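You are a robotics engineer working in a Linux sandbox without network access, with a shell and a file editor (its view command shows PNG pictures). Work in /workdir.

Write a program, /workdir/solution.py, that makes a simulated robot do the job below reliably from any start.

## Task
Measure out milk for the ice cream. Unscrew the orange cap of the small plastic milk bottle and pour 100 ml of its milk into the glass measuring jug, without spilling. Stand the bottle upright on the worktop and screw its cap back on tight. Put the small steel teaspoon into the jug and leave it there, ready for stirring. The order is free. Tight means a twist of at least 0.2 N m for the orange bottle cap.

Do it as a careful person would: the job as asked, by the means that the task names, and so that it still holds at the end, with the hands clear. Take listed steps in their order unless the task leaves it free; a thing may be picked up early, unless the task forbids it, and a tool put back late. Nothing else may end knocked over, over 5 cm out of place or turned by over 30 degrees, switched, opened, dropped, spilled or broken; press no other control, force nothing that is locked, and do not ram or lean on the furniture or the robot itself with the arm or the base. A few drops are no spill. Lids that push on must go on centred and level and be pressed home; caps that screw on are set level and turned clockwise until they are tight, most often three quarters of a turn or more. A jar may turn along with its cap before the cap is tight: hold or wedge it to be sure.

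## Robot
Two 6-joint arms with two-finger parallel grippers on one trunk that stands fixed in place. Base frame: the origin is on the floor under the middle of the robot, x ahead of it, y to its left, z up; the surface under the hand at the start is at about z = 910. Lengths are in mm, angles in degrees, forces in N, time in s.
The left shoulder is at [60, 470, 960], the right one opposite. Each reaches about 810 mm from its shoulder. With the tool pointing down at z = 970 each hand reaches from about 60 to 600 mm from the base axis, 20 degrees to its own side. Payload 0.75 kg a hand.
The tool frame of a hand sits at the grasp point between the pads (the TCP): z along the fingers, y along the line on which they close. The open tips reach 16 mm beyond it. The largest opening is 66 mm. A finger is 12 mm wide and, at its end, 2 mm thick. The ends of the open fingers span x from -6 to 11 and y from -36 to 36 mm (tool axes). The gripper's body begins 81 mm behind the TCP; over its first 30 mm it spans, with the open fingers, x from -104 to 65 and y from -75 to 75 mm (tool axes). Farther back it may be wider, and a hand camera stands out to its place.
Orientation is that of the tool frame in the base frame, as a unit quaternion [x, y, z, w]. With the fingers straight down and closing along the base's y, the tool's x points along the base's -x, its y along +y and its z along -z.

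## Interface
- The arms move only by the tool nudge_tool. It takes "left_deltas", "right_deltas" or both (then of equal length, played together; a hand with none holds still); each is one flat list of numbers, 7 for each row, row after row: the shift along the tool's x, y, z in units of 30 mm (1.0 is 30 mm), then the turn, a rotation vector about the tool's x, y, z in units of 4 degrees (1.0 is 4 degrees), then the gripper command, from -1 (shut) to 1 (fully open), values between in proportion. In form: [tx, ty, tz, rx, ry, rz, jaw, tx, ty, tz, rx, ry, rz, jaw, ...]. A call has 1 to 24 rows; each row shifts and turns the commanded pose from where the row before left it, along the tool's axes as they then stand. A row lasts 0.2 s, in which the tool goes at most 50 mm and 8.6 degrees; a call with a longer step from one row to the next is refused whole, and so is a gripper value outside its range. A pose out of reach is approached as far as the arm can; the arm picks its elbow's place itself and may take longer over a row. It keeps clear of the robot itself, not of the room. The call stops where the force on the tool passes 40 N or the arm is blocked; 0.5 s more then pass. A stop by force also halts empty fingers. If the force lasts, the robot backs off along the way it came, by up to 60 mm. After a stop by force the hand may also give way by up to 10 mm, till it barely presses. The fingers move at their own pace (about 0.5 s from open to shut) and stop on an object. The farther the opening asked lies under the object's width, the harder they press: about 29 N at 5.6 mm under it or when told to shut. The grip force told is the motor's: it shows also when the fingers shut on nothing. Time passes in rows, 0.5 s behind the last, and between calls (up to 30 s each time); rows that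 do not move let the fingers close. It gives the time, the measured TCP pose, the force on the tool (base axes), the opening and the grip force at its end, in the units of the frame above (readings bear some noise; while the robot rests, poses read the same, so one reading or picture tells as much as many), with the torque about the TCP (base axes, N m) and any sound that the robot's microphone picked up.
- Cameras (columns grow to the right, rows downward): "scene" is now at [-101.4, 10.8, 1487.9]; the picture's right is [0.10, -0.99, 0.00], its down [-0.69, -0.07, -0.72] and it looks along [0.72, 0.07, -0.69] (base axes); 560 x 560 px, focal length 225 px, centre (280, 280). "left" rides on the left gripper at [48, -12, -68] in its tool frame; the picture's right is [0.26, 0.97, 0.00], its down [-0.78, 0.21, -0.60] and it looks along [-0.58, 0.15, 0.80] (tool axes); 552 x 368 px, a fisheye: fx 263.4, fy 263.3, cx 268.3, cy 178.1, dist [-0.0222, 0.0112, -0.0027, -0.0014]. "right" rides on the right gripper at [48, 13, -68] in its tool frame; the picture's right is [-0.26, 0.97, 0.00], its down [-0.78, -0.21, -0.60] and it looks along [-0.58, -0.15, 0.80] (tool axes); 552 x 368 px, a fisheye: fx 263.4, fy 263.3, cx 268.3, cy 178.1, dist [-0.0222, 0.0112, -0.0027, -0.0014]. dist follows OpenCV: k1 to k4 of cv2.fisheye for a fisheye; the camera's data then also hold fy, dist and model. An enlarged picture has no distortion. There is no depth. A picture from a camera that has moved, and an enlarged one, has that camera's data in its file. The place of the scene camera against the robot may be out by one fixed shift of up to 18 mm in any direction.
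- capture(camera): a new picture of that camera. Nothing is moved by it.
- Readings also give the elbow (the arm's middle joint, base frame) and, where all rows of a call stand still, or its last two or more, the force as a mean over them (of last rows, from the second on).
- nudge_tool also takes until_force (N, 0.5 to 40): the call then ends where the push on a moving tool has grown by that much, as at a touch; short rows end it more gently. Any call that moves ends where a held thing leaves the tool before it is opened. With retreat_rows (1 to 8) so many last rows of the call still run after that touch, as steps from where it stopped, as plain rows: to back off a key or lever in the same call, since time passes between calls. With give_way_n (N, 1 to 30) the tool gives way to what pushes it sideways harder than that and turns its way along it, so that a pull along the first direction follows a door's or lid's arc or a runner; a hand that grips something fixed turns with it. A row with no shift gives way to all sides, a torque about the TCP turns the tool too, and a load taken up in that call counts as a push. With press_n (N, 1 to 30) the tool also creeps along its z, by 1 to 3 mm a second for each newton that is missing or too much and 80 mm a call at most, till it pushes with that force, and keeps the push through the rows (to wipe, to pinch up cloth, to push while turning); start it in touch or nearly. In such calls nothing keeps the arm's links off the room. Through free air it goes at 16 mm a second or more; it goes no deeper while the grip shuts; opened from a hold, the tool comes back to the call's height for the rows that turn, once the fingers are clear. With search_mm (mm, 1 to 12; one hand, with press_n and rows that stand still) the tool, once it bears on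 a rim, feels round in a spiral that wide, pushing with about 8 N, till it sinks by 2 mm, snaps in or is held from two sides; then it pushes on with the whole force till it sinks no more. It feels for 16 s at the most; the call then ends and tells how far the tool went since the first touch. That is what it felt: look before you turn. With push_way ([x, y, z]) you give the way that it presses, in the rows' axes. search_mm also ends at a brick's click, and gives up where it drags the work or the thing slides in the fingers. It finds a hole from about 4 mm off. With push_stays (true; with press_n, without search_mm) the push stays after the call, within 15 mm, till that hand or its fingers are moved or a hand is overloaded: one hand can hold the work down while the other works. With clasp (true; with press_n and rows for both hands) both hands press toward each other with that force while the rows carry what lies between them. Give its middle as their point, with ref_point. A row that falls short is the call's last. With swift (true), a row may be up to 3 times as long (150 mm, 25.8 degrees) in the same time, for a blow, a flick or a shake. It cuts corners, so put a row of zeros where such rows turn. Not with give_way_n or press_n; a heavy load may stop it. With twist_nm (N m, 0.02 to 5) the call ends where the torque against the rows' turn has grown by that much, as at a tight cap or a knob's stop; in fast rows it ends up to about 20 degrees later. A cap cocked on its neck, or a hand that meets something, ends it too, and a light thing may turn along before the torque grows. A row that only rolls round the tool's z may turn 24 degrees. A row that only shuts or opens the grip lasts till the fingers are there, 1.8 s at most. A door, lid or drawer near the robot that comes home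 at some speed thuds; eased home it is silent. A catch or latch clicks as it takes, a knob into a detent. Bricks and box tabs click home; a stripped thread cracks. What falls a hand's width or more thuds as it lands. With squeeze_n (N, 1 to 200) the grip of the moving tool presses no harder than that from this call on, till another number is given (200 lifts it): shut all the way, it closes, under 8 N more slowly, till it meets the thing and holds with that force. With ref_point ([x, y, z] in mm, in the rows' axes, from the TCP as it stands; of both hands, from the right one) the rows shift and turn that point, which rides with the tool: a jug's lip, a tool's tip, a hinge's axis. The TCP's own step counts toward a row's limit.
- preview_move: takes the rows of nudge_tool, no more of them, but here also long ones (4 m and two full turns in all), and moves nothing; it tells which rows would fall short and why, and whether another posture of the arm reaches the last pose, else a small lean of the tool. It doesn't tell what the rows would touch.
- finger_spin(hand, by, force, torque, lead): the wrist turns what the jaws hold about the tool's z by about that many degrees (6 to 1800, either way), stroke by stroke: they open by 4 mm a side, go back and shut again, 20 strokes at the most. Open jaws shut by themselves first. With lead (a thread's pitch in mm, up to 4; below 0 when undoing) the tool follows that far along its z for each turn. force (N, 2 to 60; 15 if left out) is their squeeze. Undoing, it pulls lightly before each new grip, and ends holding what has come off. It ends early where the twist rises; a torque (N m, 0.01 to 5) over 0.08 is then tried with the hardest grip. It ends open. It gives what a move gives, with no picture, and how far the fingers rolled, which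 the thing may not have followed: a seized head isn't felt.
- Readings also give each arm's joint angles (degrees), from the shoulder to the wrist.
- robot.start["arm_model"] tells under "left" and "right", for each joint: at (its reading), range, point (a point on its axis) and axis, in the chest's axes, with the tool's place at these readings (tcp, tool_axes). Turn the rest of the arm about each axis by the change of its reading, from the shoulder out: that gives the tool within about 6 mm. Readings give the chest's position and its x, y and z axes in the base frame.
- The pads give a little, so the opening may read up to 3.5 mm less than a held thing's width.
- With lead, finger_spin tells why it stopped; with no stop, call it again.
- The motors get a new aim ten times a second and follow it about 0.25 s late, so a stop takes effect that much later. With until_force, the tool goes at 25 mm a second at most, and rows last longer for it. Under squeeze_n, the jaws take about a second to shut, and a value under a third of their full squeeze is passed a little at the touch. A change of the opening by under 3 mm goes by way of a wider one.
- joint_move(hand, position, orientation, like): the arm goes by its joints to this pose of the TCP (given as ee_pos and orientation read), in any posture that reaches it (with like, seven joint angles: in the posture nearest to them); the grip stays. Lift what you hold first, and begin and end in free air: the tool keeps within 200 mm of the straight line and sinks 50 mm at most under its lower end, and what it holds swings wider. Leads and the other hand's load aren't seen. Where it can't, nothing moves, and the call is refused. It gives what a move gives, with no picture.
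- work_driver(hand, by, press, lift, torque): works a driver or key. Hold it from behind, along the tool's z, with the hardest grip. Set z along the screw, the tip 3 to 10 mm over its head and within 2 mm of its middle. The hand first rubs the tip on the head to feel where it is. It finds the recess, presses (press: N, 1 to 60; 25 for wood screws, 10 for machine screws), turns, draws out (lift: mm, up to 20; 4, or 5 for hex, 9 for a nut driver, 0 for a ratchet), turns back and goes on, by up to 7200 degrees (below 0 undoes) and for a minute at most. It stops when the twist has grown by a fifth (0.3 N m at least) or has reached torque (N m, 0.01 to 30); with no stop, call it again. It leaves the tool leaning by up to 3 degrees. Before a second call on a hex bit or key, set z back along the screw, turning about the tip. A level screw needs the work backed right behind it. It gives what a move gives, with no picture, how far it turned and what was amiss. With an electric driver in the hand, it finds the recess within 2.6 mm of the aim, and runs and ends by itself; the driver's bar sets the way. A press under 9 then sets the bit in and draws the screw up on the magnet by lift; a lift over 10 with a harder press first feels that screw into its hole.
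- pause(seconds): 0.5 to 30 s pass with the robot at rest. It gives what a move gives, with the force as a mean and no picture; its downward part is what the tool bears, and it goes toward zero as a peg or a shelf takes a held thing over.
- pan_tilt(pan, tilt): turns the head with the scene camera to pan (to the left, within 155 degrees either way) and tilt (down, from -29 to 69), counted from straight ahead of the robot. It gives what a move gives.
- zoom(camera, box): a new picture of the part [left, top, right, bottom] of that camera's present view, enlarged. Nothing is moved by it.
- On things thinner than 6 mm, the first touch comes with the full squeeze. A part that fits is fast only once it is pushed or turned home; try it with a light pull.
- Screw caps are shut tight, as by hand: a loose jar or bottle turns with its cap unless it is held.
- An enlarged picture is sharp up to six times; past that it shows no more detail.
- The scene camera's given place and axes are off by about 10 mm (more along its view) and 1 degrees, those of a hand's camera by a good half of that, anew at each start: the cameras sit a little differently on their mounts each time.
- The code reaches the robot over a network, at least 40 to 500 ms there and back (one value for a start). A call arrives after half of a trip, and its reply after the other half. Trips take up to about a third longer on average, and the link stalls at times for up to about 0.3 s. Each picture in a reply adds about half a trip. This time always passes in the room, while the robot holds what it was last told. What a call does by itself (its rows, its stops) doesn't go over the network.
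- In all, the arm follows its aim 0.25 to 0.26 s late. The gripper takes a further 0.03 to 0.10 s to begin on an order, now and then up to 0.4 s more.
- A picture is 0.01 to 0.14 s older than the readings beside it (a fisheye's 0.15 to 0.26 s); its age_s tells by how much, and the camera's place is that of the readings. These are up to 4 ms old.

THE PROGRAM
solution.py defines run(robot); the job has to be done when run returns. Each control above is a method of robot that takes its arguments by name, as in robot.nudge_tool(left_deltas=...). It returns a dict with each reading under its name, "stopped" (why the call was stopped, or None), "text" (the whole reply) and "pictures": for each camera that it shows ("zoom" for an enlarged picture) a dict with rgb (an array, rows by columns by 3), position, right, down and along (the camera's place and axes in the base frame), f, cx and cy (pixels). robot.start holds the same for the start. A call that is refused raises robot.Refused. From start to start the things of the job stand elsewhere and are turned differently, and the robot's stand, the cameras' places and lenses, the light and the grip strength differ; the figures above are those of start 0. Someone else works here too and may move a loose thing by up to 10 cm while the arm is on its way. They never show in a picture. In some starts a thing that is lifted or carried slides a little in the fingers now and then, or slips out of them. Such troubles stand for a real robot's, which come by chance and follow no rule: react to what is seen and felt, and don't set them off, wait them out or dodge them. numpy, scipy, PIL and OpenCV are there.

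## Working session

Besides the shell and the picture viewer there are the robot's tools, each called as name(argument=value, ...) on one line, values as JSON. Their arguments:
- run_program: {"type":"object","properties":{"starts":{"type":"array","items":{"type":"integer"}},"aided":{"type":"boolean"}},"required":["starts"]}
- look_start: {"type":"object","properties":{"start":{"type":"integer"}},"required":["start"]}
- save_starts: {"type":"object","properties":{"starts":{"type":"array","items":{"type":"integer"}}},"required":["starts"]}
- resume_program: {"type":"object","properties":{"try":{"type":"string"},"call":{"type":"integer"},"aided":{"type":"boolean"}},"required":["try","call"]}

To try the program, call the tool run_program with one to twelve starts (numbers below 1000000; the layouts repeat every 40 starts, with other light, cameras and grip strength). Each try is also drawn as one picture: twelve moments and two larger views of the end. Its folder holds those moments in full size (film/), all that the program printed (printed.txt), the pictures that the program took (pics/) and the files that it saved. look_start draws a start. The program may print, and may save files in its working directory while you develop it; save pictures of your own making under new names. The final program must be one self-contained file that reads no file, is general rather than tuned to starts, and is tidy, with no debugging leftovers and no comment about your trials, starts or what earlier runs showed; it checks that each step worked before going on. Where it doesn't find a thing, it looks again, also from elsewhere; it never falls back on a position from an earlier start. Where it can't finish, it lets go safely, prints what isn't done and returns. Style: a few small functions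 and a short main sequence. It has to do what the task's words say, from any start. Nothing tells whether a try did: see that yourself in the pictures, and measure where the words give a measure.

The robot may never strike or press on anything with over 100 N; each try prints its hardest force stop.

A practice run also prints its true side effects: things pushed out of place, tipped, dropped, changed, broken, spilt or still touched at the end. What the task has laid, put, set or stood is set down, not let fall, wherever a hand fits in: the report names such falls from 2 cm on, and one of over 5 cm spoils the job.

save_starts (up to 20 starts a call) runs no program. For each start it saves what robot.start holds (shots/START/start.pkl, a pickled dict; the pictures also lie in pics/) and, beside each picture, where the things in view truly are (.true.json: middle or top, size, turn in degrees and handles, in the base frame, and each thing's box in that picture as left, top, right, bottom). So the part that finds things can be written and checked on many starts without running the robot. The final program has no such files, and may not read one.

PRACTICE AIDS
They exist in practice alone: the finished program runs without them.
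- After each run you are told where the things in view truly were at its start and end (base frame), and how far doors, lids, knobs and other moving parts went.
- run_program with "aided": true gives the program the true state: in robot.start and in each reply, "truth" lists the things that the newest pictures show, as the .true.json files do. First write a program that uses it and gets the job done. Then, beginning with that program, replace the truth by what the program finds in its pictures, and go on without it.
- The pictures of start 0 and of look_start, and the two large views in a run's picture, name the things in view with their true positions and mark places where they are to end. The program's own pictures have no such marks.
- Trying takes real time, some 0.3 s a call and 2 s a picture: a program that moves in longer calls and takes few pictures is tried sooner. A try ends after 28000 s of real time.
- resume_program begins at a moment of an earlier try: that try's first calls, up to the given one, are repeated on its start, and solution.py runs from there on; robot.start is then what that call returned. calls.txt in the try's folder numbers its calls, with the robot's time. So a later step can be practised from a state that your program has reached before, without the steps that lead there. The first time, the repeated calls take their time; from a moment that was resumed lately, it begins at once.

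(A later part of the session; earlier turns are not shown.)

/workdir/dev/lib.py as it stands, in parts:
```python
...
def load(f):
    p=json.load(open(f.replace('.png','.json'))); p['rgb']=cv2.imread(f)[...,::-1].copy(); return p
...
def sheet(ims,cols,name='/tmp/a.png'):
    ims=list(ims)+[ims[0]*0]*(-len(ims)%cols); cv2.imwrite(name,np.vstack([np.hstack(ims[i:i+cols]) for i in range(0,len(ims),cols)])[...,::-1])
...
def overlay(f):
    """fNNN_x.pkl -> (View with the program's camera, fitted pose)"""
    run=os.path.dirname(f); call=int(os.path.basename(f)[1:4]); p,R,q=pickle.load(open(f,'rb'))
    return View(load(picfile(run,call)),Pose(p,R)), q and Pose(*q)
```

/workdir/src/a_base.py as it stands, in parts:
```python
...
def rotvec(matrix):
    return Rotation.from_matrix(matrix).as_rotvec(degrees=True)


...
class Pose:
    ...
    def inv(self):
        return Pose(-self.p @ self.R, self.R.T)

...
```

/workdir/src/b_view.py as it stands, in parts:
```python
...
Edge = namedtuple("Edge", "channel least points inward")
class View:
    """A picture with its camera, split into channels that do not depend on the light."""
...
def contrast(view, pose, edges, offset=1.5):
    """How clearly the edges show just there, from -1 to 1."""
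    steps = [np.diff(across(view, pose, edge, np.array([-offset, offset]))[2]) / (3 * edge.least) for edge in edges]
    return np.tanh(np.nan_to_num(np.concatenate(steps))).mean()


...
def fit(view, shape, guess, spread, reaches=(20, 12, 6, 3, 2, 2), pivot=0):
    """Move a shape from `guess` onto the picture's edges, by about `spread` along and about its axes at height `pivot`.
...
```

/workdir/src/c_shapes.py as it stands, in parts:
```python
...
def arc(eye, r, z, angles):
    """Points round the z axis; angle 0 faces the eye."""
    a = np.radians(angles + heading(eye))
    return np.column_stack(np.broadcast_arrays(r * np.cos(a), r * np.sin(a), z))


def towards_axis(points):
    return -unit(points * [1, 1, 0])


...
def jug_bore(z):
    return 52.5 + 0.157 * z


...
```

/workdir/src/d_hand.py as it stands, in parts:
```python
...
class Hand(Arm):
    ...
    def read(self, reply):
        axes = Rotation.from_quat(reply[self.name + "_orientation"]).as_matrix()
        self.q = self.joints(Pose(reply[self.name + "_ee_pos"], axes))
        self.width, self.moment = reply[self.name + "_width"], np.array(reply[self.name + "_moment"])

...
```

```bash
cd /workdir && cat dev/b.sh dev/hooks.py dev/u2.py dev/lib.py dev/ds.py dev/dry.py dev/mock.py dev/sub.py dev/mont.py
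```

```text
#!/bin/bash
# b.sh [verbose] [test.py] [state.pkl]   (no args: final build)
cd /workdir
cat src/*.py > solution.py
if [ -n "$1" ]; then echo "VERBOSE=$1" >> solution.py; cat dev/hooks.py >> solution.py; fi
if [ -n "$3" ]; then echo "import base64; STATE=pickle.loads(base64.b64decode('$(base64 -w0 $3)'))" >> solution.py; fi
if [ -n "$2" ]; then cat $2 >> solution.py; fi
python3 -m py_compile solution.py

# ======== dev hooks ========
import pickle, traceback
np.set_printoptions(precision=1,suppress=True,linewidth=200)
VERBOSE=globals().get('VERBOSE',0); _S={'t':0,'n':0,'calls':0,'truth':{}}; _out=open('log.txt','w')
def log(*a,v=1):
    print(f"{_S['t']:6.1f}#{_S['calls']}",*a,file=_out,flush=True)
    if v<=VERBOSE: print(f"{_S['t']:5.0f}",*a)
class Spy:
    def __init__(s,r): s._r=r; s.start=r.start; s.Refused=r.Refused; s._note(r.start)
    def _note(s,r):
        if 'time' in r: _S['t']=r['time']; _S['last']=r
        _S['truth'].update({t['name']:t for t in r.get('truth',[])})
    def __getattr__(s,n):
        f=getattr(s._r,n)
        def g(**k):
            _S['calls']+=1; r=f(**k); s._note(r)
            if r.get('stopped'): log('STOPPED',r['stopped'][:110],v=0)
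            extra=[l for l in r['text'].split('\n') if l and not l.startswith(('left_','right_','chest','head','time')) and 'allow a turn' not in l and not l.startswith(('stops so far','stopped in'))]
            if extra and n in('nudge_tool','pause'): log('TEXT',extra)
            return r
        return g
def _draw(v,shape,p,name):
    im=cv2.resize(v.rgb,None,fx=2,fy=2,interpolation=cv2.INTER_CUBIC)
    if p is not None:
        for e in shape(p.inv@v.camera.p):
            for u in v.project(p@e.points)*2: cv2.circle(im,tuple(np.clip(np.nan_to_num(u),-9999,9999).astype(int)),1,(255,0,255),-1)
    cv2.imwrite(f"f{_S['calls']:03d}_{name}.jpg",im[...,::-1])
    pickle.dump((v.camera.p,v.camera.R,None if p is None else (p.p,p.R)),open(f"f{_S['calls']:03d}_{name}.pkl",'wb'))
def _p(p): return 'None' if p is None else f"{p.p} r{rotvec(p.R)}"
def _tr(*names): return ' '.join(f"{n[-6:]}:{t['centre']},{t['yaw']},{t['tilt']}" for n in names for t in [_S['truth'].get(n)] if t)
_TN={'teaspoon':'teaspoon','jug':'glass measuring jug','bottle':'small milk bottle','cap':'orange bottle cap'}
def _wrap(owner,name,after):
    f=getattr(owner,name) if owner else globals().get(name)
    if f is None: return
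    def g(*a,**k):
        r=f(*a,**k); after(r,*a,**k); return r
    setattr(owner,name,g) if owner else globals().__setitem__(name,g)
def _find(r,view,thing,near,within):
    log('find',thing.name,round(r[0],2),_p(r[1]),_tr(_TN.get(thing.name,'')),v=2); _draw(view,thing.shape,r[1],thing.name)
_wrap(None,'find',_find)
def _mv(r,h,*a,**k):
    L=_S['last']; log(h.name[0],f"p={h.pose.p} dp={h.pose.p-h.goal.p} dR={rotvec(h.pose.R@h.goal.R.T)} q={h.q.round().astype(int)} F={L[h.name+'_force']} M={L[h.name+'_moment']} w={h.width}",v=3)
_wrap(Hand,'follow',_mv)
_wrap(Hand,'grip',lambda r,h,j,**k:log(h.name[0],'grip',j,r,v=2))
_wrap(Hand,'learn',lambda r,h,*a,**k:log(h.name[0],'slack',h.slack,h.landmark,v=3))
_wrap(Hand,'touch_down',lambda r,h,p,*a,**k:log(h.name[0],'touch',r,h.pose.p-p.p,v=2))
def mark(name,**state):
    memo={}
    def dump(o):
        if isinstance(o,Spy): return ('robot',)
        if isinstance(o,Thing): return ('thing',o.name)
        if isinstance(o,View): return ('obj','View',{'camera':dump(o.camera),**{k:('raw',getattr(o,k)) for k in('f','centre','lens')},'rgb':('raw',np.zeros(o.rgb.shape[:2]+(0,)))})
        if isinstance(o,(Pose,Hand,Scene,Head)): return ('obj',type(o).__name__,{k:dump(v) for k,v in o.__dict__.items()})
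        if isinstance(o,tuple) and hasattr(o,'_fields'): return ('named',type(o).__name__,[dump(k) for k in o])
        if isinstance(o,(list,tuple)): return ('list',[dump(k) for k in o])
        if isinstance(o,dict): return ('dict',[(dump(k),dump(v)) for k,v in o.items()])
        return ('raw',o)
    pickle.dump({k:dump(v) for k,v in state.items()},open(name+'.pkl','wb')); log('MARK',name,_S['calls'],v=1)
Hand.laden=False
def restore(robot):
    def ld(o):
        if o[0]=='robot': return robot
        if o[0]=='thing': return {t.name:t for t in(SPOON,JUG,BOTTLE)}[o[1]]
        if o[0]=='list': return [ld(k) for k in o[1]]
        if o[0]=='named': return globals()[o[1]](*map(ld,o[2]))
        if o[0]=='dict': return {ld(k):ld(v) for k,v in o[1]}
        if o[0]=='obj':
            h=object.__new__(globals()[o[1]]); h.__dict__.update({k:ld(v) for k,v in o[2].items()}); return h
        return o[1]
    return {k:ld(v) for k,v in STATE.items()}
_run=globals().get('run')
def run(robot):
    try: (globals().get('test') or _run)(Spy(robot))
    except Exception: log(traceback.format_exc(),v=9); log(traceback.format_exc()[-300:],v=0)
_wrap(None,'fit',lambda r,view,shape,guess,spread,*a,**k:(log('fit',shape.__name__,round(r[1],2),_p(r[0]),'d',r[0].p-guess.p,v=2),_draw(view,shape,r[0],shape.__name__)) if sys._getframe(2).f_code.co_name not in('find','jug_guesses','find_mount') else 0)
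import sys

_wrap(None,'check_seat',lambda r,h:log(h.name[0],'seat',r,h.width,_p(h.seat.inv@SIDE_GRIP.inv) if 0 else (h.seat.inv.p,rotvec(h.seat.inv.R@SIDE_GRIP.R.T)),_tr('small milk bottle'),v=1))
_wrap(None,'find_neck',lambda r,h,*a:log(h.name[0],'neck cap-neck',h.pose@h.seat@(Z*NECK)-r@(Z*NECK),'true',np.subtract(*[_S['truth'][n]['centre'] for n in('orange bottle cap','small milk bottle')])-Z*85 if len(_S['truth'])>2 else '',v=1))
_wrap(None,'set_cap_on',lambda r,h,b,a:log(h.name[0],'set_cap_on',r,(h.pose@h.seat).p-b.p,v=0))
_wrap(None,'check_cap',lambda r,h,v:log(h.name[0],'capseat',h.width,h.seat@(Z*CAP_MIDDLE),_tr('orange bottle cap','small milk bottle'),v=1))
def test(robot):
    scene=Scene(robot); scene.look_for(JUG); scene.look_for(BOTTLE)
    if not globals().get('NOSPOON'): retry(put_spoon_in_jug,scene)
    scene.clear()
    pourer,helper=sorted(scene.hands,key=lambda h:gap(h.shoulder,scene.places[JUG].p))
    mark('m0',scene=scene)
    bottle=retry(open_bottle,scene,pourer,helper); grasp=pourer.pose@pourer.seat@SIDE_GRIP
    grasp=standing((pourer.pose@pourer.seat).p,heading(pourer.pose.R[:,2]))@SIDE_GRIP
    helper.park()
    mark('m1',scene=scene,bottle=bottle,grasp=grasp)
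    h=pourer
    try: lift_bottle(pourer)
    except Failed as e: log(e,v=0); take_bottle(scene,h); lift_bottle(h)
    jug=h.own(scene.look_for(JUG)); az=pouring_azimuth(h,jug,scene.tubes(h,False))
    h.go(tipping(h,jug,az,0),step=18,angle=4); check_seat(h); log('pour',az,_tr(*_TN.values()))
    h.go(tipping(h,jug,az,30),angle=3); h.go(tipping(h,jug,az,55),angle=3); scene.look_for(JUG,again=False)
    for t in (69,72,75,78):
        h.go(tipping(h,jug,az,t),angle=1.5); robot.pause(seconds=3); h.look(); log('tilt',t,_tr('small milk bottle'))
        h.go(tipping(h,jug,az,t-12),angle=2); robot.pause(seconds=3); scene.head.zoom(scene.places[JUG]@JUG.middle)
    h.go(tipping(h,jug,az,30),angle=3); h.go(tipping(h,jug,az,0),angle=3)
    bring_bottle(h,grasp); regrip(h)
    mark('m2',scene=scene,bottle=bottle)
    log('screw',retry(screw_on,helper,bottle),v=0)
    helper.grip(1); helper.go(helper.goal+Z*40,step=10); scene.clear(); release_bottle(pourer); scene.clear(); scene.look_for(JUG); scene.look_for(BOTTLE)
import glob,json,pickle,os,sys
for _f in sorted(glob.glob('/workdir/src/[a-c]_*.py')): exec(open(_f).read())
np.set_printoptions(precision=2,suppress=True,linewidth=200)
def load(f):
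    p=json.load(open(f.replace('.png','.json'))); p['rgb']=cv2.imread(f)[...,::-1].copy(); return p
def draw(v,shape,p,size=400,zoom=2):
    im=cv2.resize(v.rgb,None,fx=zoom,fy=zoom,interpolation=cv2.INTER_CUBIC)
    if p is None: return cv2.resize(im,(size,size))
    U=np.concatenate([v.project(p@e.points) for e in shape(p.inv@v.camera.p)])*zoom
    for u in U: cv2.circle(im,tuple(np.clip(u,-9999,9999).astype(int)),1,(255,0,255),-1)
    U=np.clip(U,0,im.shape[1::-1]); c=(U.max(0)+U.min(0))/2; h=int(np.ptp(U,axis=0).max()*1.15)+10
    return cv2.resize(cv2.getRectSubPix(im,(h,h),tuple(map(float,c))),(size,size),interpolation=cv2.INTER_AREA)
def sheet(ims,cols,name='/tmp/a.png'):
    ims=list(ims)+[ims[0]*0]*(-len(ims)%cols); cv2.imwrite(name,np.vstack([np.hstack(ims[i:i+cols]) for i in range(0,len(ims),cols)])[...,::-1])
def true_pose(t):
    n=t['name']; return standing(t['centre'],t['yaw']).moved([24 if 'jug' in n else -70 if 'spoon' in n else 0,0,0])
NAMES={'teaspoon':SPOON,'glass measuring jug':JUG,'small milk bottle':BOTTLE}
def picfile(run,call):
    calls=[int(l.split()[0]) for l in open(f'{run}/calls.txt') if l.split()[-1] in('capture','zoom')]
    pics=sorted(f for f in glob.glob(f'{run}/pics/*.png') if not os.path.basename(f).startswith('000'))
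    return pics[-len(calls):][max(i for i,c in enumerate(calls) if c<=call)] if len(pics)>=len(calls) else None
def overlay(f):
    """fNNN_x.pkl -> (View with the program's camera, fitted pose)"""
    run=os.path.dirname(f); call=int(os.path.basename(f)[1:4]); p,R,q=pickle.load(open(f,'rb'))
    return View(load(picfile(run,call)),Pose(p,R)), q and Pose(*q)
"""dataset of finds: (file, View, result pose, previous result pose, truth centre, quality)"""
exec(open('/workdir/dev/lib.py').read())
import re
def finds(name,runs):
    for run in runs:
        prev=None
        for l in open(run+'/log.txt'):
            m=re.match(r'\s*[\d.]+#(\d+) find '+name+r' ([\d.]+) (.*)',l)
            if not m: continue
            f=f"{run}/f{int(m[1]):03d}_{name}.pkl"; t=re.search(r':(\[.*?\]),([-\d.]+),(\d+)',l)
            try: v,p=overlay(f)
            except Exception as e: continue
            yield f,v,p,prev,(t and (eval(t[1]),float(t[2]),int(t[3]))),float(m[2])
            if p is not None and float(m[2])>=.55: prev=p
"""Dry run of the whole program on a perfect kinematic robot with perfect perception: python errors, path clearances."""
exec(open('/workdir/dev/mock.py').read().split("if __name__")[0])
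import traceback
class R:
    Refused=Exception
    def __init__(s,n,rng=None):
        sc,T=mk(n); s.P=dict(sc.places); s.pot=standing(T['quartz worktop']['top']).p+[31,506,0] if 'quartz worktop' in T else np.array([661,666,910.])
        if rng:
            for t in s.P:
                if rng.random()<.5:
                    for _ in range(50):
                        d=turn(Z*rng.uniform(0,360))@X*rng.uniform(30,100); q=s.P[t]+d
                        if 330<(q@t.middle)[0]<690 and all(gap(q@t.middle,s.P[o]@o.middle)>160 for o in s.P if o is not t): s.P[t]=q; break
        s.cmd={h:Pose([300,y,1158],pointing(0,90)) for h,y in(('left',470),('right',-470))}; s.at=dict(s.cmd); s.arm={'left':Arm(-1),'right':Arm(1)}
        s.w={h:66 for h in s.cmd}; s.held={h:None for h in s.cmd}; s.low={}; s.t=0; s.calls=0; s.cap=True; s.start=s.reply(); s.vol=0
    def reply(s,stopped=None):
        r={'stopped':stopped,'pictures':{'left':None,'right':None},'text':''}
        for h,p in s.at.items(): r.update({h+'_ee_pos':p.p,h+'_orientation':Rotation.from_matrix(p.R).as_quat(),h+'_width':s.w[h],h+'_moment':[0,0,.45],h+'_force':[0,0,0]})
        return r
    def note(s,k,v):
        f=sys._getframe(2)
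        while f.f_code.co_name in('send','follow','move','go','travel','grip','touch_down','nudge_tool','twist'): f=f.f_back
        if v<s.low.get(k,(99,))[0]: s.low[k]=(v,f.f_code.co_name)
    def pause(s,seconds): s.t+=seconds; return s.reply()
    def nudge_tool(s,left_deltas=None,right_deltas=None,twist_nm=None,**k):
        h='left' if left_deltas else 'right'; o='right' if left_deltas else 'left'; rows=np.reshape(left_deltas or right_deltas,(-1,7)); s.calls+=1; s.t+=.5; A=s.arm[h]
        assert len(rows)<=24
        for r in rows:
            assert np.linalg.norm(r[:3])*30<=50 and np.linalg.norm(r[3:6])*4<=8.6 and abs(r[6])<=1; s.t+=.2
            q0=A.joints(s.cmd[h]); p=s.cmd[h]=s.cmd[h].moved(r[:3]*30,r[3:6]*4); q=A.joints(p); s.note('jump',40-np.abs(q-q0).max())
            foot=(p@s.held[h][1]).p[2] if s.held[h] and s.held[h][0] is BOTTLE and (p@s.held[h][1]).R[2,2]>.9 else (p@(Z*16))[2]
            if twist_nm and h in s.__dict__.get('tw',{}) and (s.tw.__setitem__(h,s.tw[h]+r[5]*4) or s.tw[h]>272): s.at[h]=p; s.cap=True; return s.reply('the torque grew')
            if twist_nm: s.__dict__.setdefault('tw',{h:0})
            p=s.at[h]=p+Z*max(910-foot,0)
            if r[6]>-1:
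                s.w[h]=33*(1+r[6])
                if s.held[h] and s.held[h][0] is SPOON and gap(p.p,s.P[JUG].p)<70: s.P.pop(SPOON)
                s.held[h]=None
            elif not s.held[h]:
                s.w[h]=0
                if gap(p.p,s.P[BOTTLE].p)<8: s.w[h],s.held[h]=(58.7,(BOTTLE,p.inv@s.P[BOTTLE])) if p.p[2]<1000 else (38.7,('cap',None))
                elif SPOON in s.P and gap(p@(Z*16),s.P[SPOON]@(X*38))<14: s.w[h],s.held[h]=7,(SPOON,p.inv@s.P[SPOON])
            if s.held[h] and s.held[h][1]: s.P[s.held[h][0]]=p@s.held[h][1]
            J=s.P[JUG]; jt=[(J@(X*x),*z) for x,*z in((0,72,4,116),(76,0,12,116),(-95,0,12,106),(-114,0,12,106))]
            def balls(h):
                A=s.arm[h]; p=s.at[h]; return np.r_[p@HAND_BALLS[:,:3],np.linspace(p@(-Z*200),A.elbow(A.joints(p)),7)],np.r_[HAND_BALLS[:,3],[40]*7]
            def clear(b,rad,T): return min((np.hypot(*np.maximum([np.abs(gap(b,f)-r)-w,b[:,2]-910-H],0))-rad).min() for f,r,w,H in T)
            b,rad=balls(h); s.note('jug',clear(b,rad,jt)); s.note('table',(b[2:,2]-rad[2:]-910).min()); s.note('pot',clear(b,rad,[(s.pot,0,125,165)]))
            B=s.P[BOTTLE]
            if not(s.held[h] and s.held[h][0] is BOTTLE): s.note('bottle',clear(b[2:],rad[2:],[(B.p,0,32,184)])); 
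            else: bb=B@(Z*np.array([[31],[70],[110],[155]])); s.note('b-jug',clear(bb,31,jt)); s.note('b-pot',clear(bb,31,[(s.pot,0,125,135)]))
            c,rc=balls(o); s.note('arms',(np.linalg.norm(b[:,None]-c,axis=2)-rad[:,None]-rc).min())
            s.note('q',min((q-[-175,-104,30,-175,5,-175]).min(),([175,70,178,175,126,175]-q).min())+15)
        return s.reply()
class V:
    def __init__(s,*a): s.camera=Pose()
time.sleep=lambda t:0
Hand.find_mount=lambda s,p:Pose(); Hand.look=lambda s:V()
Hand.locate=lambda s,t,near,fresh=False:s.robot.P[t]
def _hi(s,robot): s.robot=robot; s.wide=V()
Head.__init__=_hi; Head.standing=lambda s,t,near=None:s.robot.P.get(t); Head.zoom=lambda s,*a,**k:V()
fit=lambda v,sh,g,*a,**k:(g,1.); zoom=lambda *a:V()
def sweep(v,sh,poses,*a):
    return {held_bottle_shape:poses[-10] if len(poses)>10 else None,held_cap_shape:poses[6*17+4] if len(poses)>106 else None}.get(sh) or poses[len(poses)//2]
_in=Hand.__init__
def _hin(s,*a): _in(s,*a); s.lag*=0
Hand.__init__=_hin
log=lambda *a,**k:0; mark=log; _tr=lambda *a:''; _TN={}
if os.path.exists('/workdir/dev/dry_extra.py') if (os:=__import__('os')) else 0: exec(open('/workdir/dev/dry_extra.py').read())
if sys.argv[1]!='-': exec(open(sys.argv[1]).read())
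for n in eval(sys.argv[2]):
    r=R(n%40,np.random.default_rng(n) if n>=40 else None)
    try: (globals().get('test') or run)(r); e=''
    except Exception: e=traceback.format_exc()[-330:]
    bad={k:f"{v[0]:.0f}@{v[1]}" for k,v in r.low.items() if v[0]<{'table':4,'jug':6,'bottle':10,'jump':15}.get(k,14)}
    if bad or e or n==0: print(n,r.calls,round(r.t),bad,e)
"""Kinematic dry run of the planning over all layouts (perception = truth)."""
import glob,json,pickle,sys
for _f in sorted(glob.glob('/workdir/src/*.py')): exec(open(_f).read())
np.set_printoptions(precision=0,suppress=True,linewidth=200)
def truth(n):
    T={}
    for f in glob.glob(f'/workdir/shots/{n}/pics/*.true.json'):
        d=json.load(open(f)); d=d if isinstance(d,list) else d.get('things',d)
        T.update({t['name']:t for t in d})
    return T
def true_pose(t):
    n=t['name']; return standing(t['centre'],t['yaw']).moved([24 if 'jug' in n else -70 if 'spoon' in n else 0,0,0])
def mk(n):
    T=truth(n); s=object.__new__(Scene); s.hands=[]
    for name in('left','right'):
        h=object.__new__(Hand); Arm.__init__(h,1 if name=='right' else -1); h.name=name; h.sighting=None; h.slack=np.zeros(6); h.seat=None; s.hands.append(h)
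    s.places={SPOON:true_pose(T['teaspoon']),JUG:true_pose(T['glass measuring jug']),BOTTLE:true_pose(T['small milk bottle'])}
    return s,T
if __name__=='__main__':
  for n in range(40):
    s,T=mk(n); J=s.places[JUG]; B=s.places[BOTTLE]
    h,relay=spoon_plan(s); r,g=spoon_grasp(h,s.places[SPOON],s.tubes(h))
    sp=f"{h.name[0]} g{r:3.0f} up{abs(g.R[2,2]):.2f} "+('relay' if relay else f"d{spoon_drop(h,g,J,s.tubes(h))[0]:3.0f} ")
    P,H=sorted(s.hands,key=lambda h:gap(h.shoulder,J.p)); W=workplace(s,P,H); t=s.tubes(P,False)
    P.seat=SIDE_GRIP.inv; az=pouring_azimuth(P,J,t)
    print(n,'J',J.p[:2],'B',B.p[:2],sp,'| P',P.name[0],'fetch',*[f"{side_grasp(k,B.p,t)[0]:4.0f}" for k in(P,H)],'W',W[:2],*[f"{side_grasp(k,W,t)[0]:3.0f}" for k in(P,H)],f"top{H.room(top_grasp(H,W,0)+Z*20,t):3.0f} az{az:4.0f} r{min(P.room(tipping(P,J,az,k),t) for k in(0,50,90)):4.0f}")
def sub(p,*pairs):
    p='/workdir/'+p; s=open(p).read()
    for a,b in zip(pairs[::2],pairs[1::2]):
        assert a in s,(p,a); s=s.replace(a,b)
    open(p,'w').write(s)
def cut(p,a,b,new):
    p='/workdir/'+p; s=open(p).read(); i=s.index(a); j=s.index(b,i) if b else len(s)
    open(p,'w').write(s[:i]+new+s[j:])
import sys,glob
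from PIL import Image,ImageDraw
# usage: mont.py out cols size files...
out,cols,size=sys.argv[1],int(sys.argv[2]),int(sys.argv[3]); fs=sys.argv[4:]
ims=[Image.open(f).convert('RGB') for f in fs]
ims=[i.resize((size,int(i.height*size/i.width)),Image.LANCZOS) if i.width>=i.height else i.resize((int(i.width*size/i.height),size),Image.LANCZOS) for i in ims]
rows=[ims[i:i+cols] for i in range(0,len(ims),cols)]
im=Image.new('RGB',(size*min(cols,len(ims)),sum(max(i.height for i in r) for r in rows)))
y=0;k=0
for r in rows:
    for j,i in enumerate(r):
        im.paste(i,(j*size,y)); ImageDraw.Draw(im).text((j*size+3,y+3),'/'.join(fs[k].split('/')[-3::2]),fill=(255,0,255)); k+=1
    y+=max(i.height for i in r)
im.save(out); print(im.size)
```

```bash
cd /workdir && grep -n "tilt\|pour" runs/034_start0/log.txt | head -20; grep -n "tilt\|pour" runs/034_start27/log.txt | head; ls runs/034_start0/pics | grep zoom.png | tail -14; ls runs/034_start27/pics | grep zoom.png | tail -18; cat runs/034_start0/printed.txt | tail -20
```

```text
162: 215.6#148 pour 11.335228146508342 aspoon:[626.0, 78.0, 957.0],119.0,36 ng jug:[624.0, 108.0, 968.0],-86.0,0 bottle:[584.0, 226.0, 1149.0],68.0,2 le cap:[285.0, -461.0, 1153.0],132.0,3
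167: 228.1#154 tilt 66 bottle:[600.0, 207.0, 1096.0],42.0,66
170: 241.3#160 tilt 69 bottle:[601.0, 208.0, 1096.0],39.0,69
173: 254.3#166 tilt 72 bottle:[601.0, 210.0, 1094.0],38.0,72
176: 267.6#172 tilt 74 bottle:[600.0, 209.0, 1092.0],36.0,74
179: 280.6#178 tilt 76 bottle:[600.0, 211.0, 1092.0],33.0,76
182: 293.5#184 tilt 78 bottle:[600.0, 210.0, 1092.0],31.0,77
159: 240.8#149 pour 4.602885829647008 aspoon:[650.0, -58.0, 957.0],-156.0,37 ng jug:[644.0, -83.0, 968.0],90.0,0 bottle:[650.0, -194.0, 1149.0],165.0,1 le cap:[298.0, 465.0, 1155.0],50.0,1
164: 254.5#155 tilt 66 bottle:[650.0, -175.0, 1092.0],177.0,67
167: 268.6#161 tilt 69 bottle:[651.0, -175.0, 1095.0],178.0,69
170: 282.8#167 tilt 72 bottle:[650.0, -176.0, 1093.0],179.0,72
173: 297.0#173 tilt 74 bottle:[650.0, -176.0, 1093.0],180.0,74
176: 311.3#179 tilt 76 bottle:[649.0, -175.0, 1092.0],-180.0,76
179: 325.5#185 tilt 78 bottle:[650.0, -174.0, 1091.0],-179.0,78
111_zoom.png
162_zoom.png
173_zoom.png
179_zoom.png
186_zoom.png
193_zoom.png
200_zoom.png
207_zoom.png
214_zoom.png
221_zoom.png
243_zoom.png
251_zoom.png
261_zoom.png
265_zoom.png
062_zoom.png
114_zoom.png
115_zoom.png
116_zoom.png
120_zoom.png
164_zoom.png
174_zoom.png
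181_zoom.png
188_zoom.png
195_zoom.png
202_zoom.png
209_zoom.png
216_zoom.png
222_zoom.png
245_zoom.png
256_zoom.png
278_zoom.png
279_zoom.png
  192 fitting [0.7 0.7 4. ] aspoon:[626.0, 78.0, 957.0],119.0,36 ng jug:[624.0, 108.0, 968.0],-86.0,0 bottle:[366.0, -141.0, 1001.0],19.0,1 le cap:[346.0, -151.0, 1129.0],-23.0,1
Trying again, as the cap caught on the rim.
Trying again, as the cap caught on the rim.
Trying again, as the bottle's neck was not seen.
  368 crew_on,helper,fitting),_tr(*_TN.values()),v=0)
                ~~~~~^^^^^^^^^^^^^^^^^^^^^^^^^
  File "solution.py", line 720, in retry
    return step(*arguments)
  File "solution.py", line 1056, in screw_on
    raise Failed("the cap caught on the rim")
<run_path>.Failed: the cap caught on the rim
```

```bash
cd /workdir && python3 dev/mont.py /tmp/a.png 4 420 runs/034_start0/pics/{179,200,214,221}_zoom.png runs/034_start27/pics/{174,195,209,216}_zoom.png; cat runs/034_start0/pics/221_zoom.json; sed -n 160,190p runs/034_start0/log.txt | cut -c1-220
```

```text
(1680, 840)
{"position": [-98.7, 0.1, 1491.3], "right": [0.0007, -1.0, 0.0], "down": [-0.6687, -0.0005, -0.7436], "along": [0.7436, 0.0005, -0.6687], "f": 1338.0, "cx": 399.1, "cy": 375.3, "age_s": 0.024} 215.6#148 fit held_bottle_shape 0.96 [ 590.6  219.5 1059.4] r[-1.3 -1.3 11.2] d [-5.5 -1.2 -5.9]
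 215.6#148 l seat True 57.4 (array([ 9.4,  0.3, 76. ]), array([-0.6,  1.6,  0. ])) bottle:[584.0, 226.0, 1149.0],68.0,2
 215.6#148 pour 11.335228146508342 aspoon:[626.0, 78.0, 957.0],119.0,36 ng jug:[624.0, 108.0, 968.0],-86.0,0 bottle:[584.0, 226.0, 1149.0],68.0,2 le cap:[285.0, -461.0, 1153.0],132.0,3
 219.1#149 l p=[ 609.6  219.1 1112.4] dp=[-0.1 -0.1  3.3] dR=[-0.6  0.   0.1] q=[ 41  26  74 -83  59  67] F=[-14.3, 14.1, -7.0] M=[-0.24, 0.04, -0.29] w=57.4
 221.6#150 l p=[ 610.   216.8 1095.7] dp=[-0.2  0.2  0.5] dR=[-0.4 -0.1  0.2] q=[ 42  30  73 -88  65  48] F=[-15.7, 14.7, -5.4] M=[-0.26, 0.14, -0.28] w=57.4
 221.6#151 find jug 0.71 [611.   81.2 910.2] r[ -0.   -0.  -85.7] ng jug:[624.0, 108.0, 968.0],-86.0,0
 224.4#152 l p=[ 610.5  215.7 1091.8] dp=[ 0.2 -0.1  0.2] dR=[-0.1  0.1  0.2] q=[ 42  31  72 -91  67  39] F=[-12.7, 13.2, -3.7] M=[-0.28, 0.13, -0.29] w=57.4
 228.1#154 tilt 66 bottle:[600.0, 207.0, 1096.0],42.0,66
 231.0#155 l p=[ 609.6  217.3 1090.3] dp=[-0.6  0.6 -5.4] dR=[-0.4  0.8 -0.1] q=[ 42  30  73 -87  64  49] F=[11.5, -11.7, -7.3] M=[0.07, -0.08, 0.25] w=57.4
 237.6#158 l p=[ 611.2  216.6 1092.5] dp=[0.8 1.  1.4] dR=[ 0.  -0.1  0.1] q=[ 42  32  72 -92  67  37] F=[-13.3, 13.5, -4.2] M=[-0.23, 0.12, -0.31] w=57.4
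 241.3#160 tilt 69 bottle:[601.0, 208.0, 1096.0],39.0,69
 243.8#161 l p=[ 610.4  215.4 1091.5] dp=[ 0.2 -1.1 -2.5] dR=[-0.3  0.2 -0.3] q=[ 42  30  73 -89  65  47] F=[18.0, -18.7, -4.4] M=[-0.03, 0.03, 0.37] w=57.4
 250.6#164 l p=[ 611.2  215.7 1092.4] dp=[0.8 0.2 1.6] dR=[-0.2  0.  -0. ] q=[ 42  32  72 -92  67  35] F=[-12.1, 12.1, -4.0] M=[-0.17, 0.08, -0.25] w=57.4
 254.3#166 tilt 72 bottle:[601.0, 210.0, 1094.0],38.0,72
 257.1#167 l p=[ 610.3  215.7 1091.8] dp=[ 0.  -0.5 -0.4] dR=[-0.   0.2 -0. ] q=[ 42  31  73 -89  66  44] F=[15.0, -15.0, -6.0] M=[0.18, -0.17, 0.26] w=57.4
 263.9#170 l p=[ 610.9  215.  1090.4] dp=[ 0.5 -0.4 -0.2] dR=[ 0.2 -0.1  0. ] q=[ 43  32  72 -93  68  33] F=[-14.3, 15.0, -3.8] M=[-0.12, 0.05, -0.3] w=57.4
 267.6#172 tilt 74 bottle:[600.0, 209.0, 1092.0],36.0,74
 270.2#173 l p=[ 610.   215.5 1092.4] dp=[-0.3 -0.6  0.4] dR=[-0.2  0.1  0.2] q=[ 42  31  72 -90  66  43] F=[17.5, -17.8, -6.2] M=[0.14, -0.23, 0.27] w=57.4
 276.9#176 l p=[ 610.8  216.4 1090.4] dp=[0.4 1.  0.2] dR=[-0. -0.  0.] q=[ 42  32  73 -94  68  32] F=[-11.5, 12.1, -3.6] M=[-0.24, 0.14, -0.29] w=57.4
 280.6#178 tilt 76 bottle:[600.0, 211.0, 1092.0],33.0,76
 283.2#179 l p=[ 609.8  216.  1092. ] dp=[-0.5  0.   0.2] dR=[ 0.  -0.1  0.1] q=[ 42  31  73 -91  66  41] F=[5.9, -6.9, -9.8] M=[0.13, -0.22, 0.29] w=57.4
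 289.8#182 l p=[ 610.5  215.1 1091.2] dp=[ 0.1 -0.2  1.2] dR=[-0.2 -0.2 -0. ] q=[ 43  32  73 -94  68  31] F=[-6.0, 6.8, -0.8] M=[-0.26, 0.16, -0.29] w=57.4
 293.5#184 tilt 78 bottle:[600.0, 210.0, 1092.0],31.0,77
 296.2#185 l p=[ 610.7  216.4 1092.1] dp=[0.3 0.6 0.5] dR=[-0.2 -0.   0. ] q=[ 42  31  73 -91  66  40] F=[7.8, -8.2, -9.6] M=[0.16, -0.19, 0.25] w=57.4
 303.4#188 l p=[ 608.4  219.3 1109.2] dp=[-1.2  0.1  0.2] dR=[ 0.  -0.2  0.1] q=[ 41  26  75 -84  59  68] F=[16.6, -16.9, -3.7] M=[0.18, -0.16, 0.27] w=57.4
 306.1#189 l p=[ 608.2  223.8 1124.4] dp=[-0.7  0.6  0.5] dR=[-0.  -0.   0.1] q=[ 39  21  78 -81  50  94] F=[16.5, -16.0, -1.8] M=[0.0, 0.09, 0.35] w=57.4
 311.6#190 l p=[ 373.9 -135.3 1121.8] dp=[-0.7  0.5 -4.1] dR=[ 1.  -0.4 -0.2] q=[ 71  31  61 -68  33  74] F=[-7.2, 21.2, -5.0] M=[0.14, -0.04, 0.28] w=57.4
 311.6#191 fit held_bottle_shape 0.76 [ 367.6 -128.3 1039.6] r[  0.8  -0.1 -41.1] d [ 0.3 -0.4  0.6]
 311.6#191 l seat False 57.4 (array([ 9.1, -0. , 82.3]), array([-0.3,  1.7,  0. ])) bottle:[362.0, -126.0, 1130.0],13.0,2
 315.0#192 l p=[ 373.4 -138.9 1022.2] dp=[-0.8 -3.  -0.1] dR=[-0.3  0.  -0.4] q=[ 71  36  72 -97  30 108] F=[0.1, -2.6, 3.0] M=[-0.02, -0.02, 0.18] w=57.3
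 316.1#193 l p=[ 373.9 -135.5 1004.4] dp=[-0.3  0.5  0.1] dR=[ 0.3 -0.1 -0. ] q=[  71   37   74 -101   31  112] F=[1.6, -1.5, 2.4] M=[-0.04, 0.22, -0.3] w=57.3
```

View /tmp/a.png

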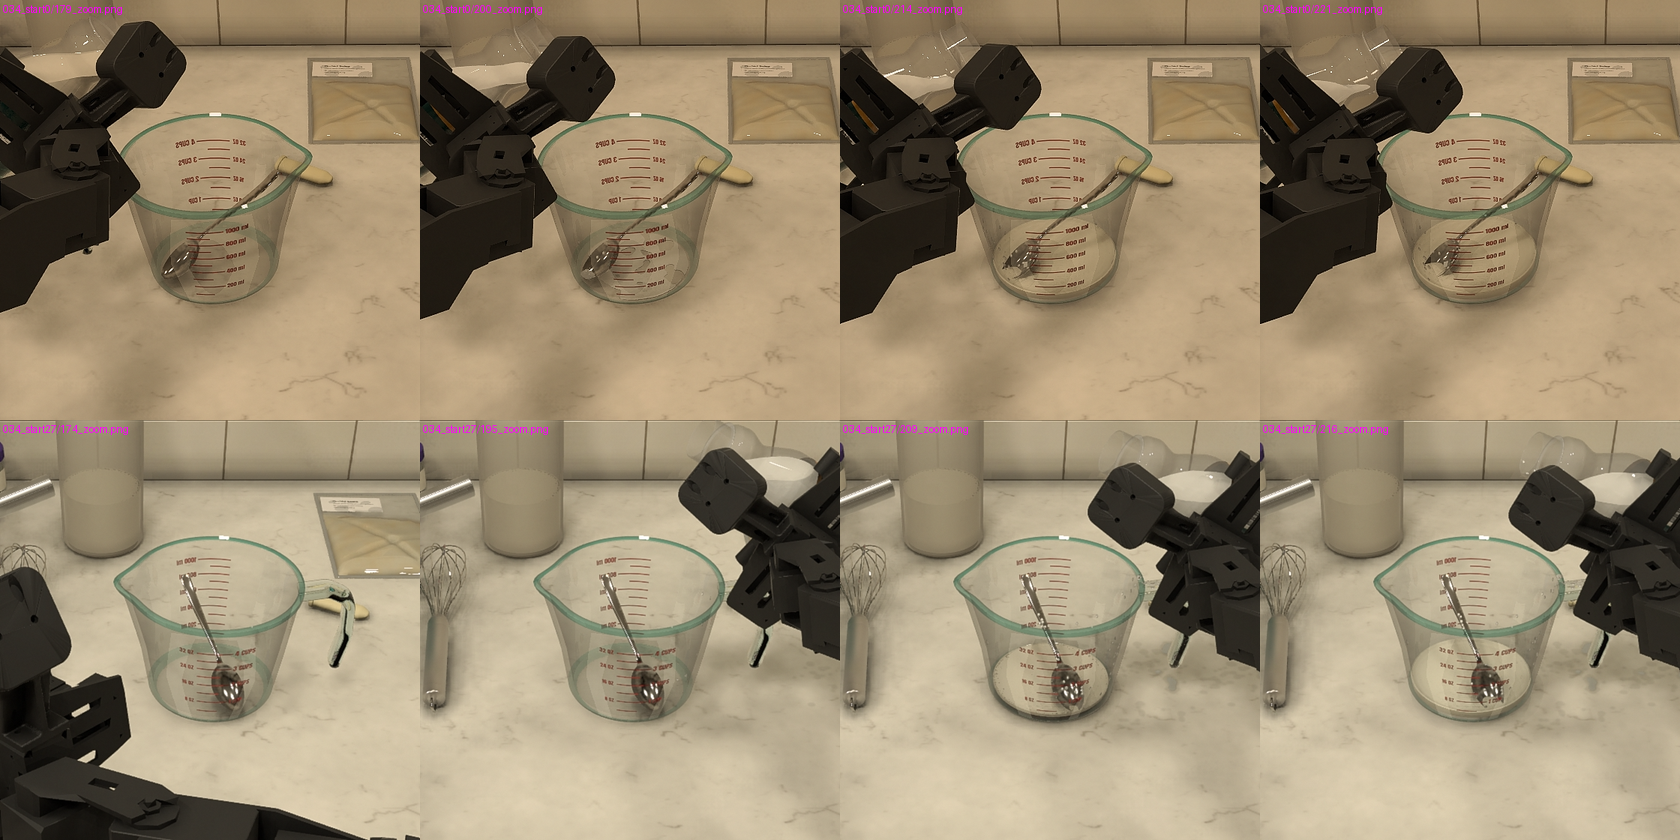

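```bash
cd /workdir && cat > /tmp/c.py <<'E'
import cv2,numpy as np
def crop(f,c,h=100):
    im=cv2.imread(f); s=im.shape[1]/420
    x,y=int(c[0]*s),int(c[1]*s)
    r=im[y-75:y+75,x-h:x+h]
    r=cv2.resize(r,None,fx=2.3,fy=2.3,interpolation=cv2.INTER_CUBIC).astype(float)
    m=np.percentile(r,97); r=np.clip((r/m-0.3)/0.75,0,1)*255
    return r.astype(np.uint8)
a=[crop(f'runs/034_start0/pics/{n}_zoom.png',(215,265)) for n in (179,193,200,207,214,221)]
b=[crop(f'runs/034_start27/pics/{n}_zoom.png',(210,262)) for n in (174,188,195,202,209,216)]
ims=a+b
cv2.imwrite('/tmp/a.png',np.vstack([np.hstack(ims[i:i+3]) for i in range(0,12,3)]))
print(cv2.imread('runs/034_start0/pics/179_zoom.png').shape)
E
python3 /tmp/c.py
```

```text
(560, 560, 3)
```

View /tmp/a.png

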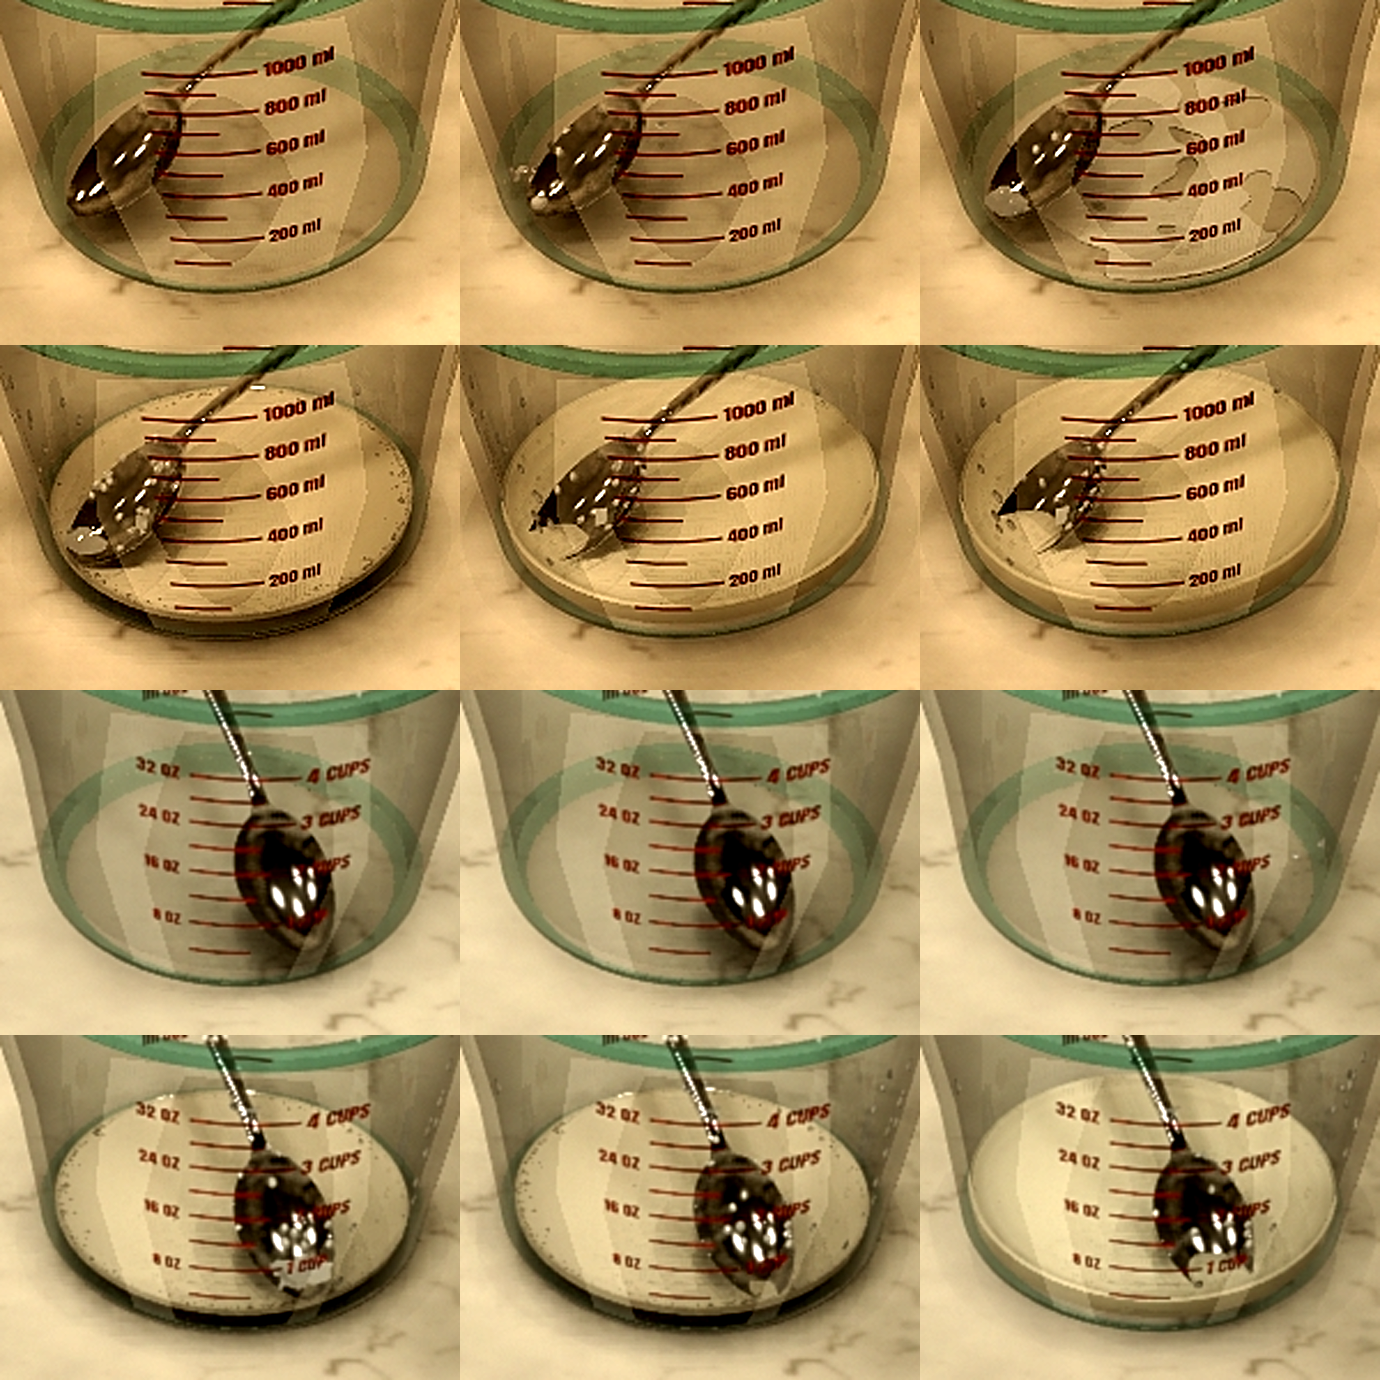

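```bash
cd /workdir && cat > /tmp/m.py <<'E'
exec(open('/workdir/dev/lib.py').read())
import matplotlib; matplotlib.use('Agg'); import matplotlib.pyplot as plt
sets=[('runs/034_start0',151,(179,186,193,200,207,214,221)),('runs/034_start27',152,(174,181,188,195,202,209,216))]
fig,ax=plt.subplots(2,2,figsize=(16,11))
for k,(run,c,ns) in enumerate(sets):
    v0,jug=overlay(glob.glob(f'{run}/f{c}_jug.pkl')[0]); print(jug.p,rotvec(jug.R))
    for n in ns:
        v=View(load(f'{run}/pics/{n}_zoom.png'),v0.camera)
        j,sh=fit(v,jug_shape,jug,(3,3,3,.5,.5,2),(3,2,2)); eye=jug.inv@v.camera.p
        zs=np.arange(4,30,.2); out=[]
        for m,ang in enumerate((np.linspace(115,245,60),np.linspace(-65,65,60))):
            cs=[]
            for z in zs:
                p=arc(eye,jug_bore(z),z,ang); cs.append(contrast(v,jug,[Edge('bright',.02,p,towards_axis(p))],1))
            ax[k,m].plot(zs,cs,label=str(n)); out.append((zs[np.argmax(cs)].round(1),np.max(cs).round(2)))
        print(n,round(sh,2),(j.p-jug.p),*[f'{a} {b}' for a,b in out],sep=' | ')
    ax[k,0].legend()
plt.savefig('/tmp/a.png',dpi=80)
E
python3 /tmp/m.py
```

```text
Traceback (most recent call last):
  File "/tmp/m.py", line 2, in <module>
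    import matplotlib; matplotlib.use('Agg'); import matplotlib.pyplot as plt
    ^^^^^^^^^^^^^^^^^
ModuleNotFoundError: No module named 'matplotlib'
```

```bash
cd /workdir && cat >> dev/lib.py <<'E'
def plot(xs,curves,size=(700,420),lo=-1,hi=1):
    im=np.full((size[1],size[0],3),255,np.uint8); cols=[(0,0,0),(200,0,0),(0,150,0),(0,0,220),(200,140,0),(160,0,160),(0,160,160),(120,120,120)]
    px=lambda x:(np.asarray(x)-xs[0])/(xs[-1]-xs[0])*size[0]; py=lambda y:(hi-np.asarray(y))/(hi-lo)*size[1]
    for x in range(int(xs[0])+1,int(xs[-1])+1,2): cv2.line(im,(int(px(x)),0),(int(px(x)),size[1]),(225,225,225)); cv2.putText(im,str(x),(int(px(x)),size[1]-4),0,.4,(0,0,0))
    cv2.line(im,(0,int(py(0))),(size[0],int(py(0))),(150,150,150))
    for k,c in enumerate(curves): cv2.polylines(im,[np.int32(np.c_[px(xs),py(c)])],False,cols[k%8],1,cv2.LINE_AA)
    return im
E
cat > /tmp/m.py <<'E'
exec(open('/workdir/dev/lib.py').read())
sets=[('runs/034_start0',151,(179,186,193,200,207,214,221)),('runs/034_start27',152,(174,181,188,195,202,209,216))]
ims=[]
for k,(run,c,ns) in enumerate(sets):
    v0,jug=overlay(glob.glob(f'{run}/f{c}_jug.pkl')[0]); print(jug.p,rotvec(jug.R)); C=[[],[]]
    for n in ns:
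        v=View(load(f'{run}/pics/{n}_zoom.png'),v0.camera)
        j,sh=fit(v,jug_shape,jug,(3,3,3,.5,.5,2),(3,2,2)); eye=jug.inv@v.camera.p
        zs=np.arange(4,30,.2); out=[]
        for m,ang in enumerate((np.linspace(115,245,60),np.linspace(-65,65,60))):
            cs=[]
            for z in zs:
                p=arc(eye,jug_bore(z),z,ang); cs.append(contrast(v,jug,[Edge('bright',.02,p,towards_axis(p))],1))
            C[m].append(cs); out.append((zs[np.argmax(cs)].round(1),np.max(cs).round(2)))
        print(n,round(sh,2),(j.p-jug.p),*[f'{a} {b}' for a,b in out],sep=' | ')
    ims+=[plot(zs,c) for c in C]
sheet(ims,2)
E
python3 /tmp/m.py; ls runs/034_start27/f15*
```

```text
[611.02  81.15 910.16] [ -0.01  -0.02 -85.71]
179 | 0.89 | [-0. -0.  0.] | 22.2 0.15000000596046448 | 4.0 0.6399999856948853
186 | 0.91 | [ 0.08 -0.   -0.04] | 20.2 0.1599999964237213 | 4.0 0.6399999856948853
193 | 0.91 | [ 0.11 -0.01 -0.04] | 22.2 0.14000000059604645 | 4.0 0.6499999761581421
200 | 0.91 | [ 0.11  0.03 -0.02] | 7.0 0.2800000011920929 | 5.6 0.5699999928474426
207 | 0.81 | [ 0.02 -0.08  0.08] | 9.4 0.800000011920929 | 7.2 1.0
214 | 0.73 | [ 0.19 -0.02 -0.07] | 14.8 0.8500000238418579 | 12.6 0.9100000262260437
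221 | 0.73 | [ 0.31  0.07 -0.13] | 17.4 0.7900000214576721 | 14.4 0.9599999785423279
[635.45 -68.79 910.1 ] [ 0.01 -0.02 89.42]
174 | 0.97 | [ 0.13 -0.02 -0.08] | 29.2 0.25999999046325684 | 4.0 0.5699999928474426
181 | 0.97 | [-0.  0.  0.] | 19.8 0.23999999463558197 | 4.0 0.5600000023841858
188 | 0.96 | [ 0.09 -0.04 -0.07] | 19.8 0.23999999463558197 | 4.0 0.5400000214576721
195 | 0.97 | [ 0.09  0.03 -0.05] | 19.8 0.23999999463558197 | 4.0 0.550000011920929
202 | 0.91 | [ 1.   -0.09 -0.5 ] | 9.6 0.8799999952316284 | 7.4 1.0
209 | 0.86 | [ 0.83 -0.11 -0.44] | 10.6 0.8199999928474426 | 7.6 1.0
216 | 0.83 | [ 0.18 -0.06 -0.11] | 16.0 0.8700000047683716 | 12.2 0.9900000095367432
runs/034_start27/f152_jug.jpg
runs/034_start27/f152_jug.pkl
```

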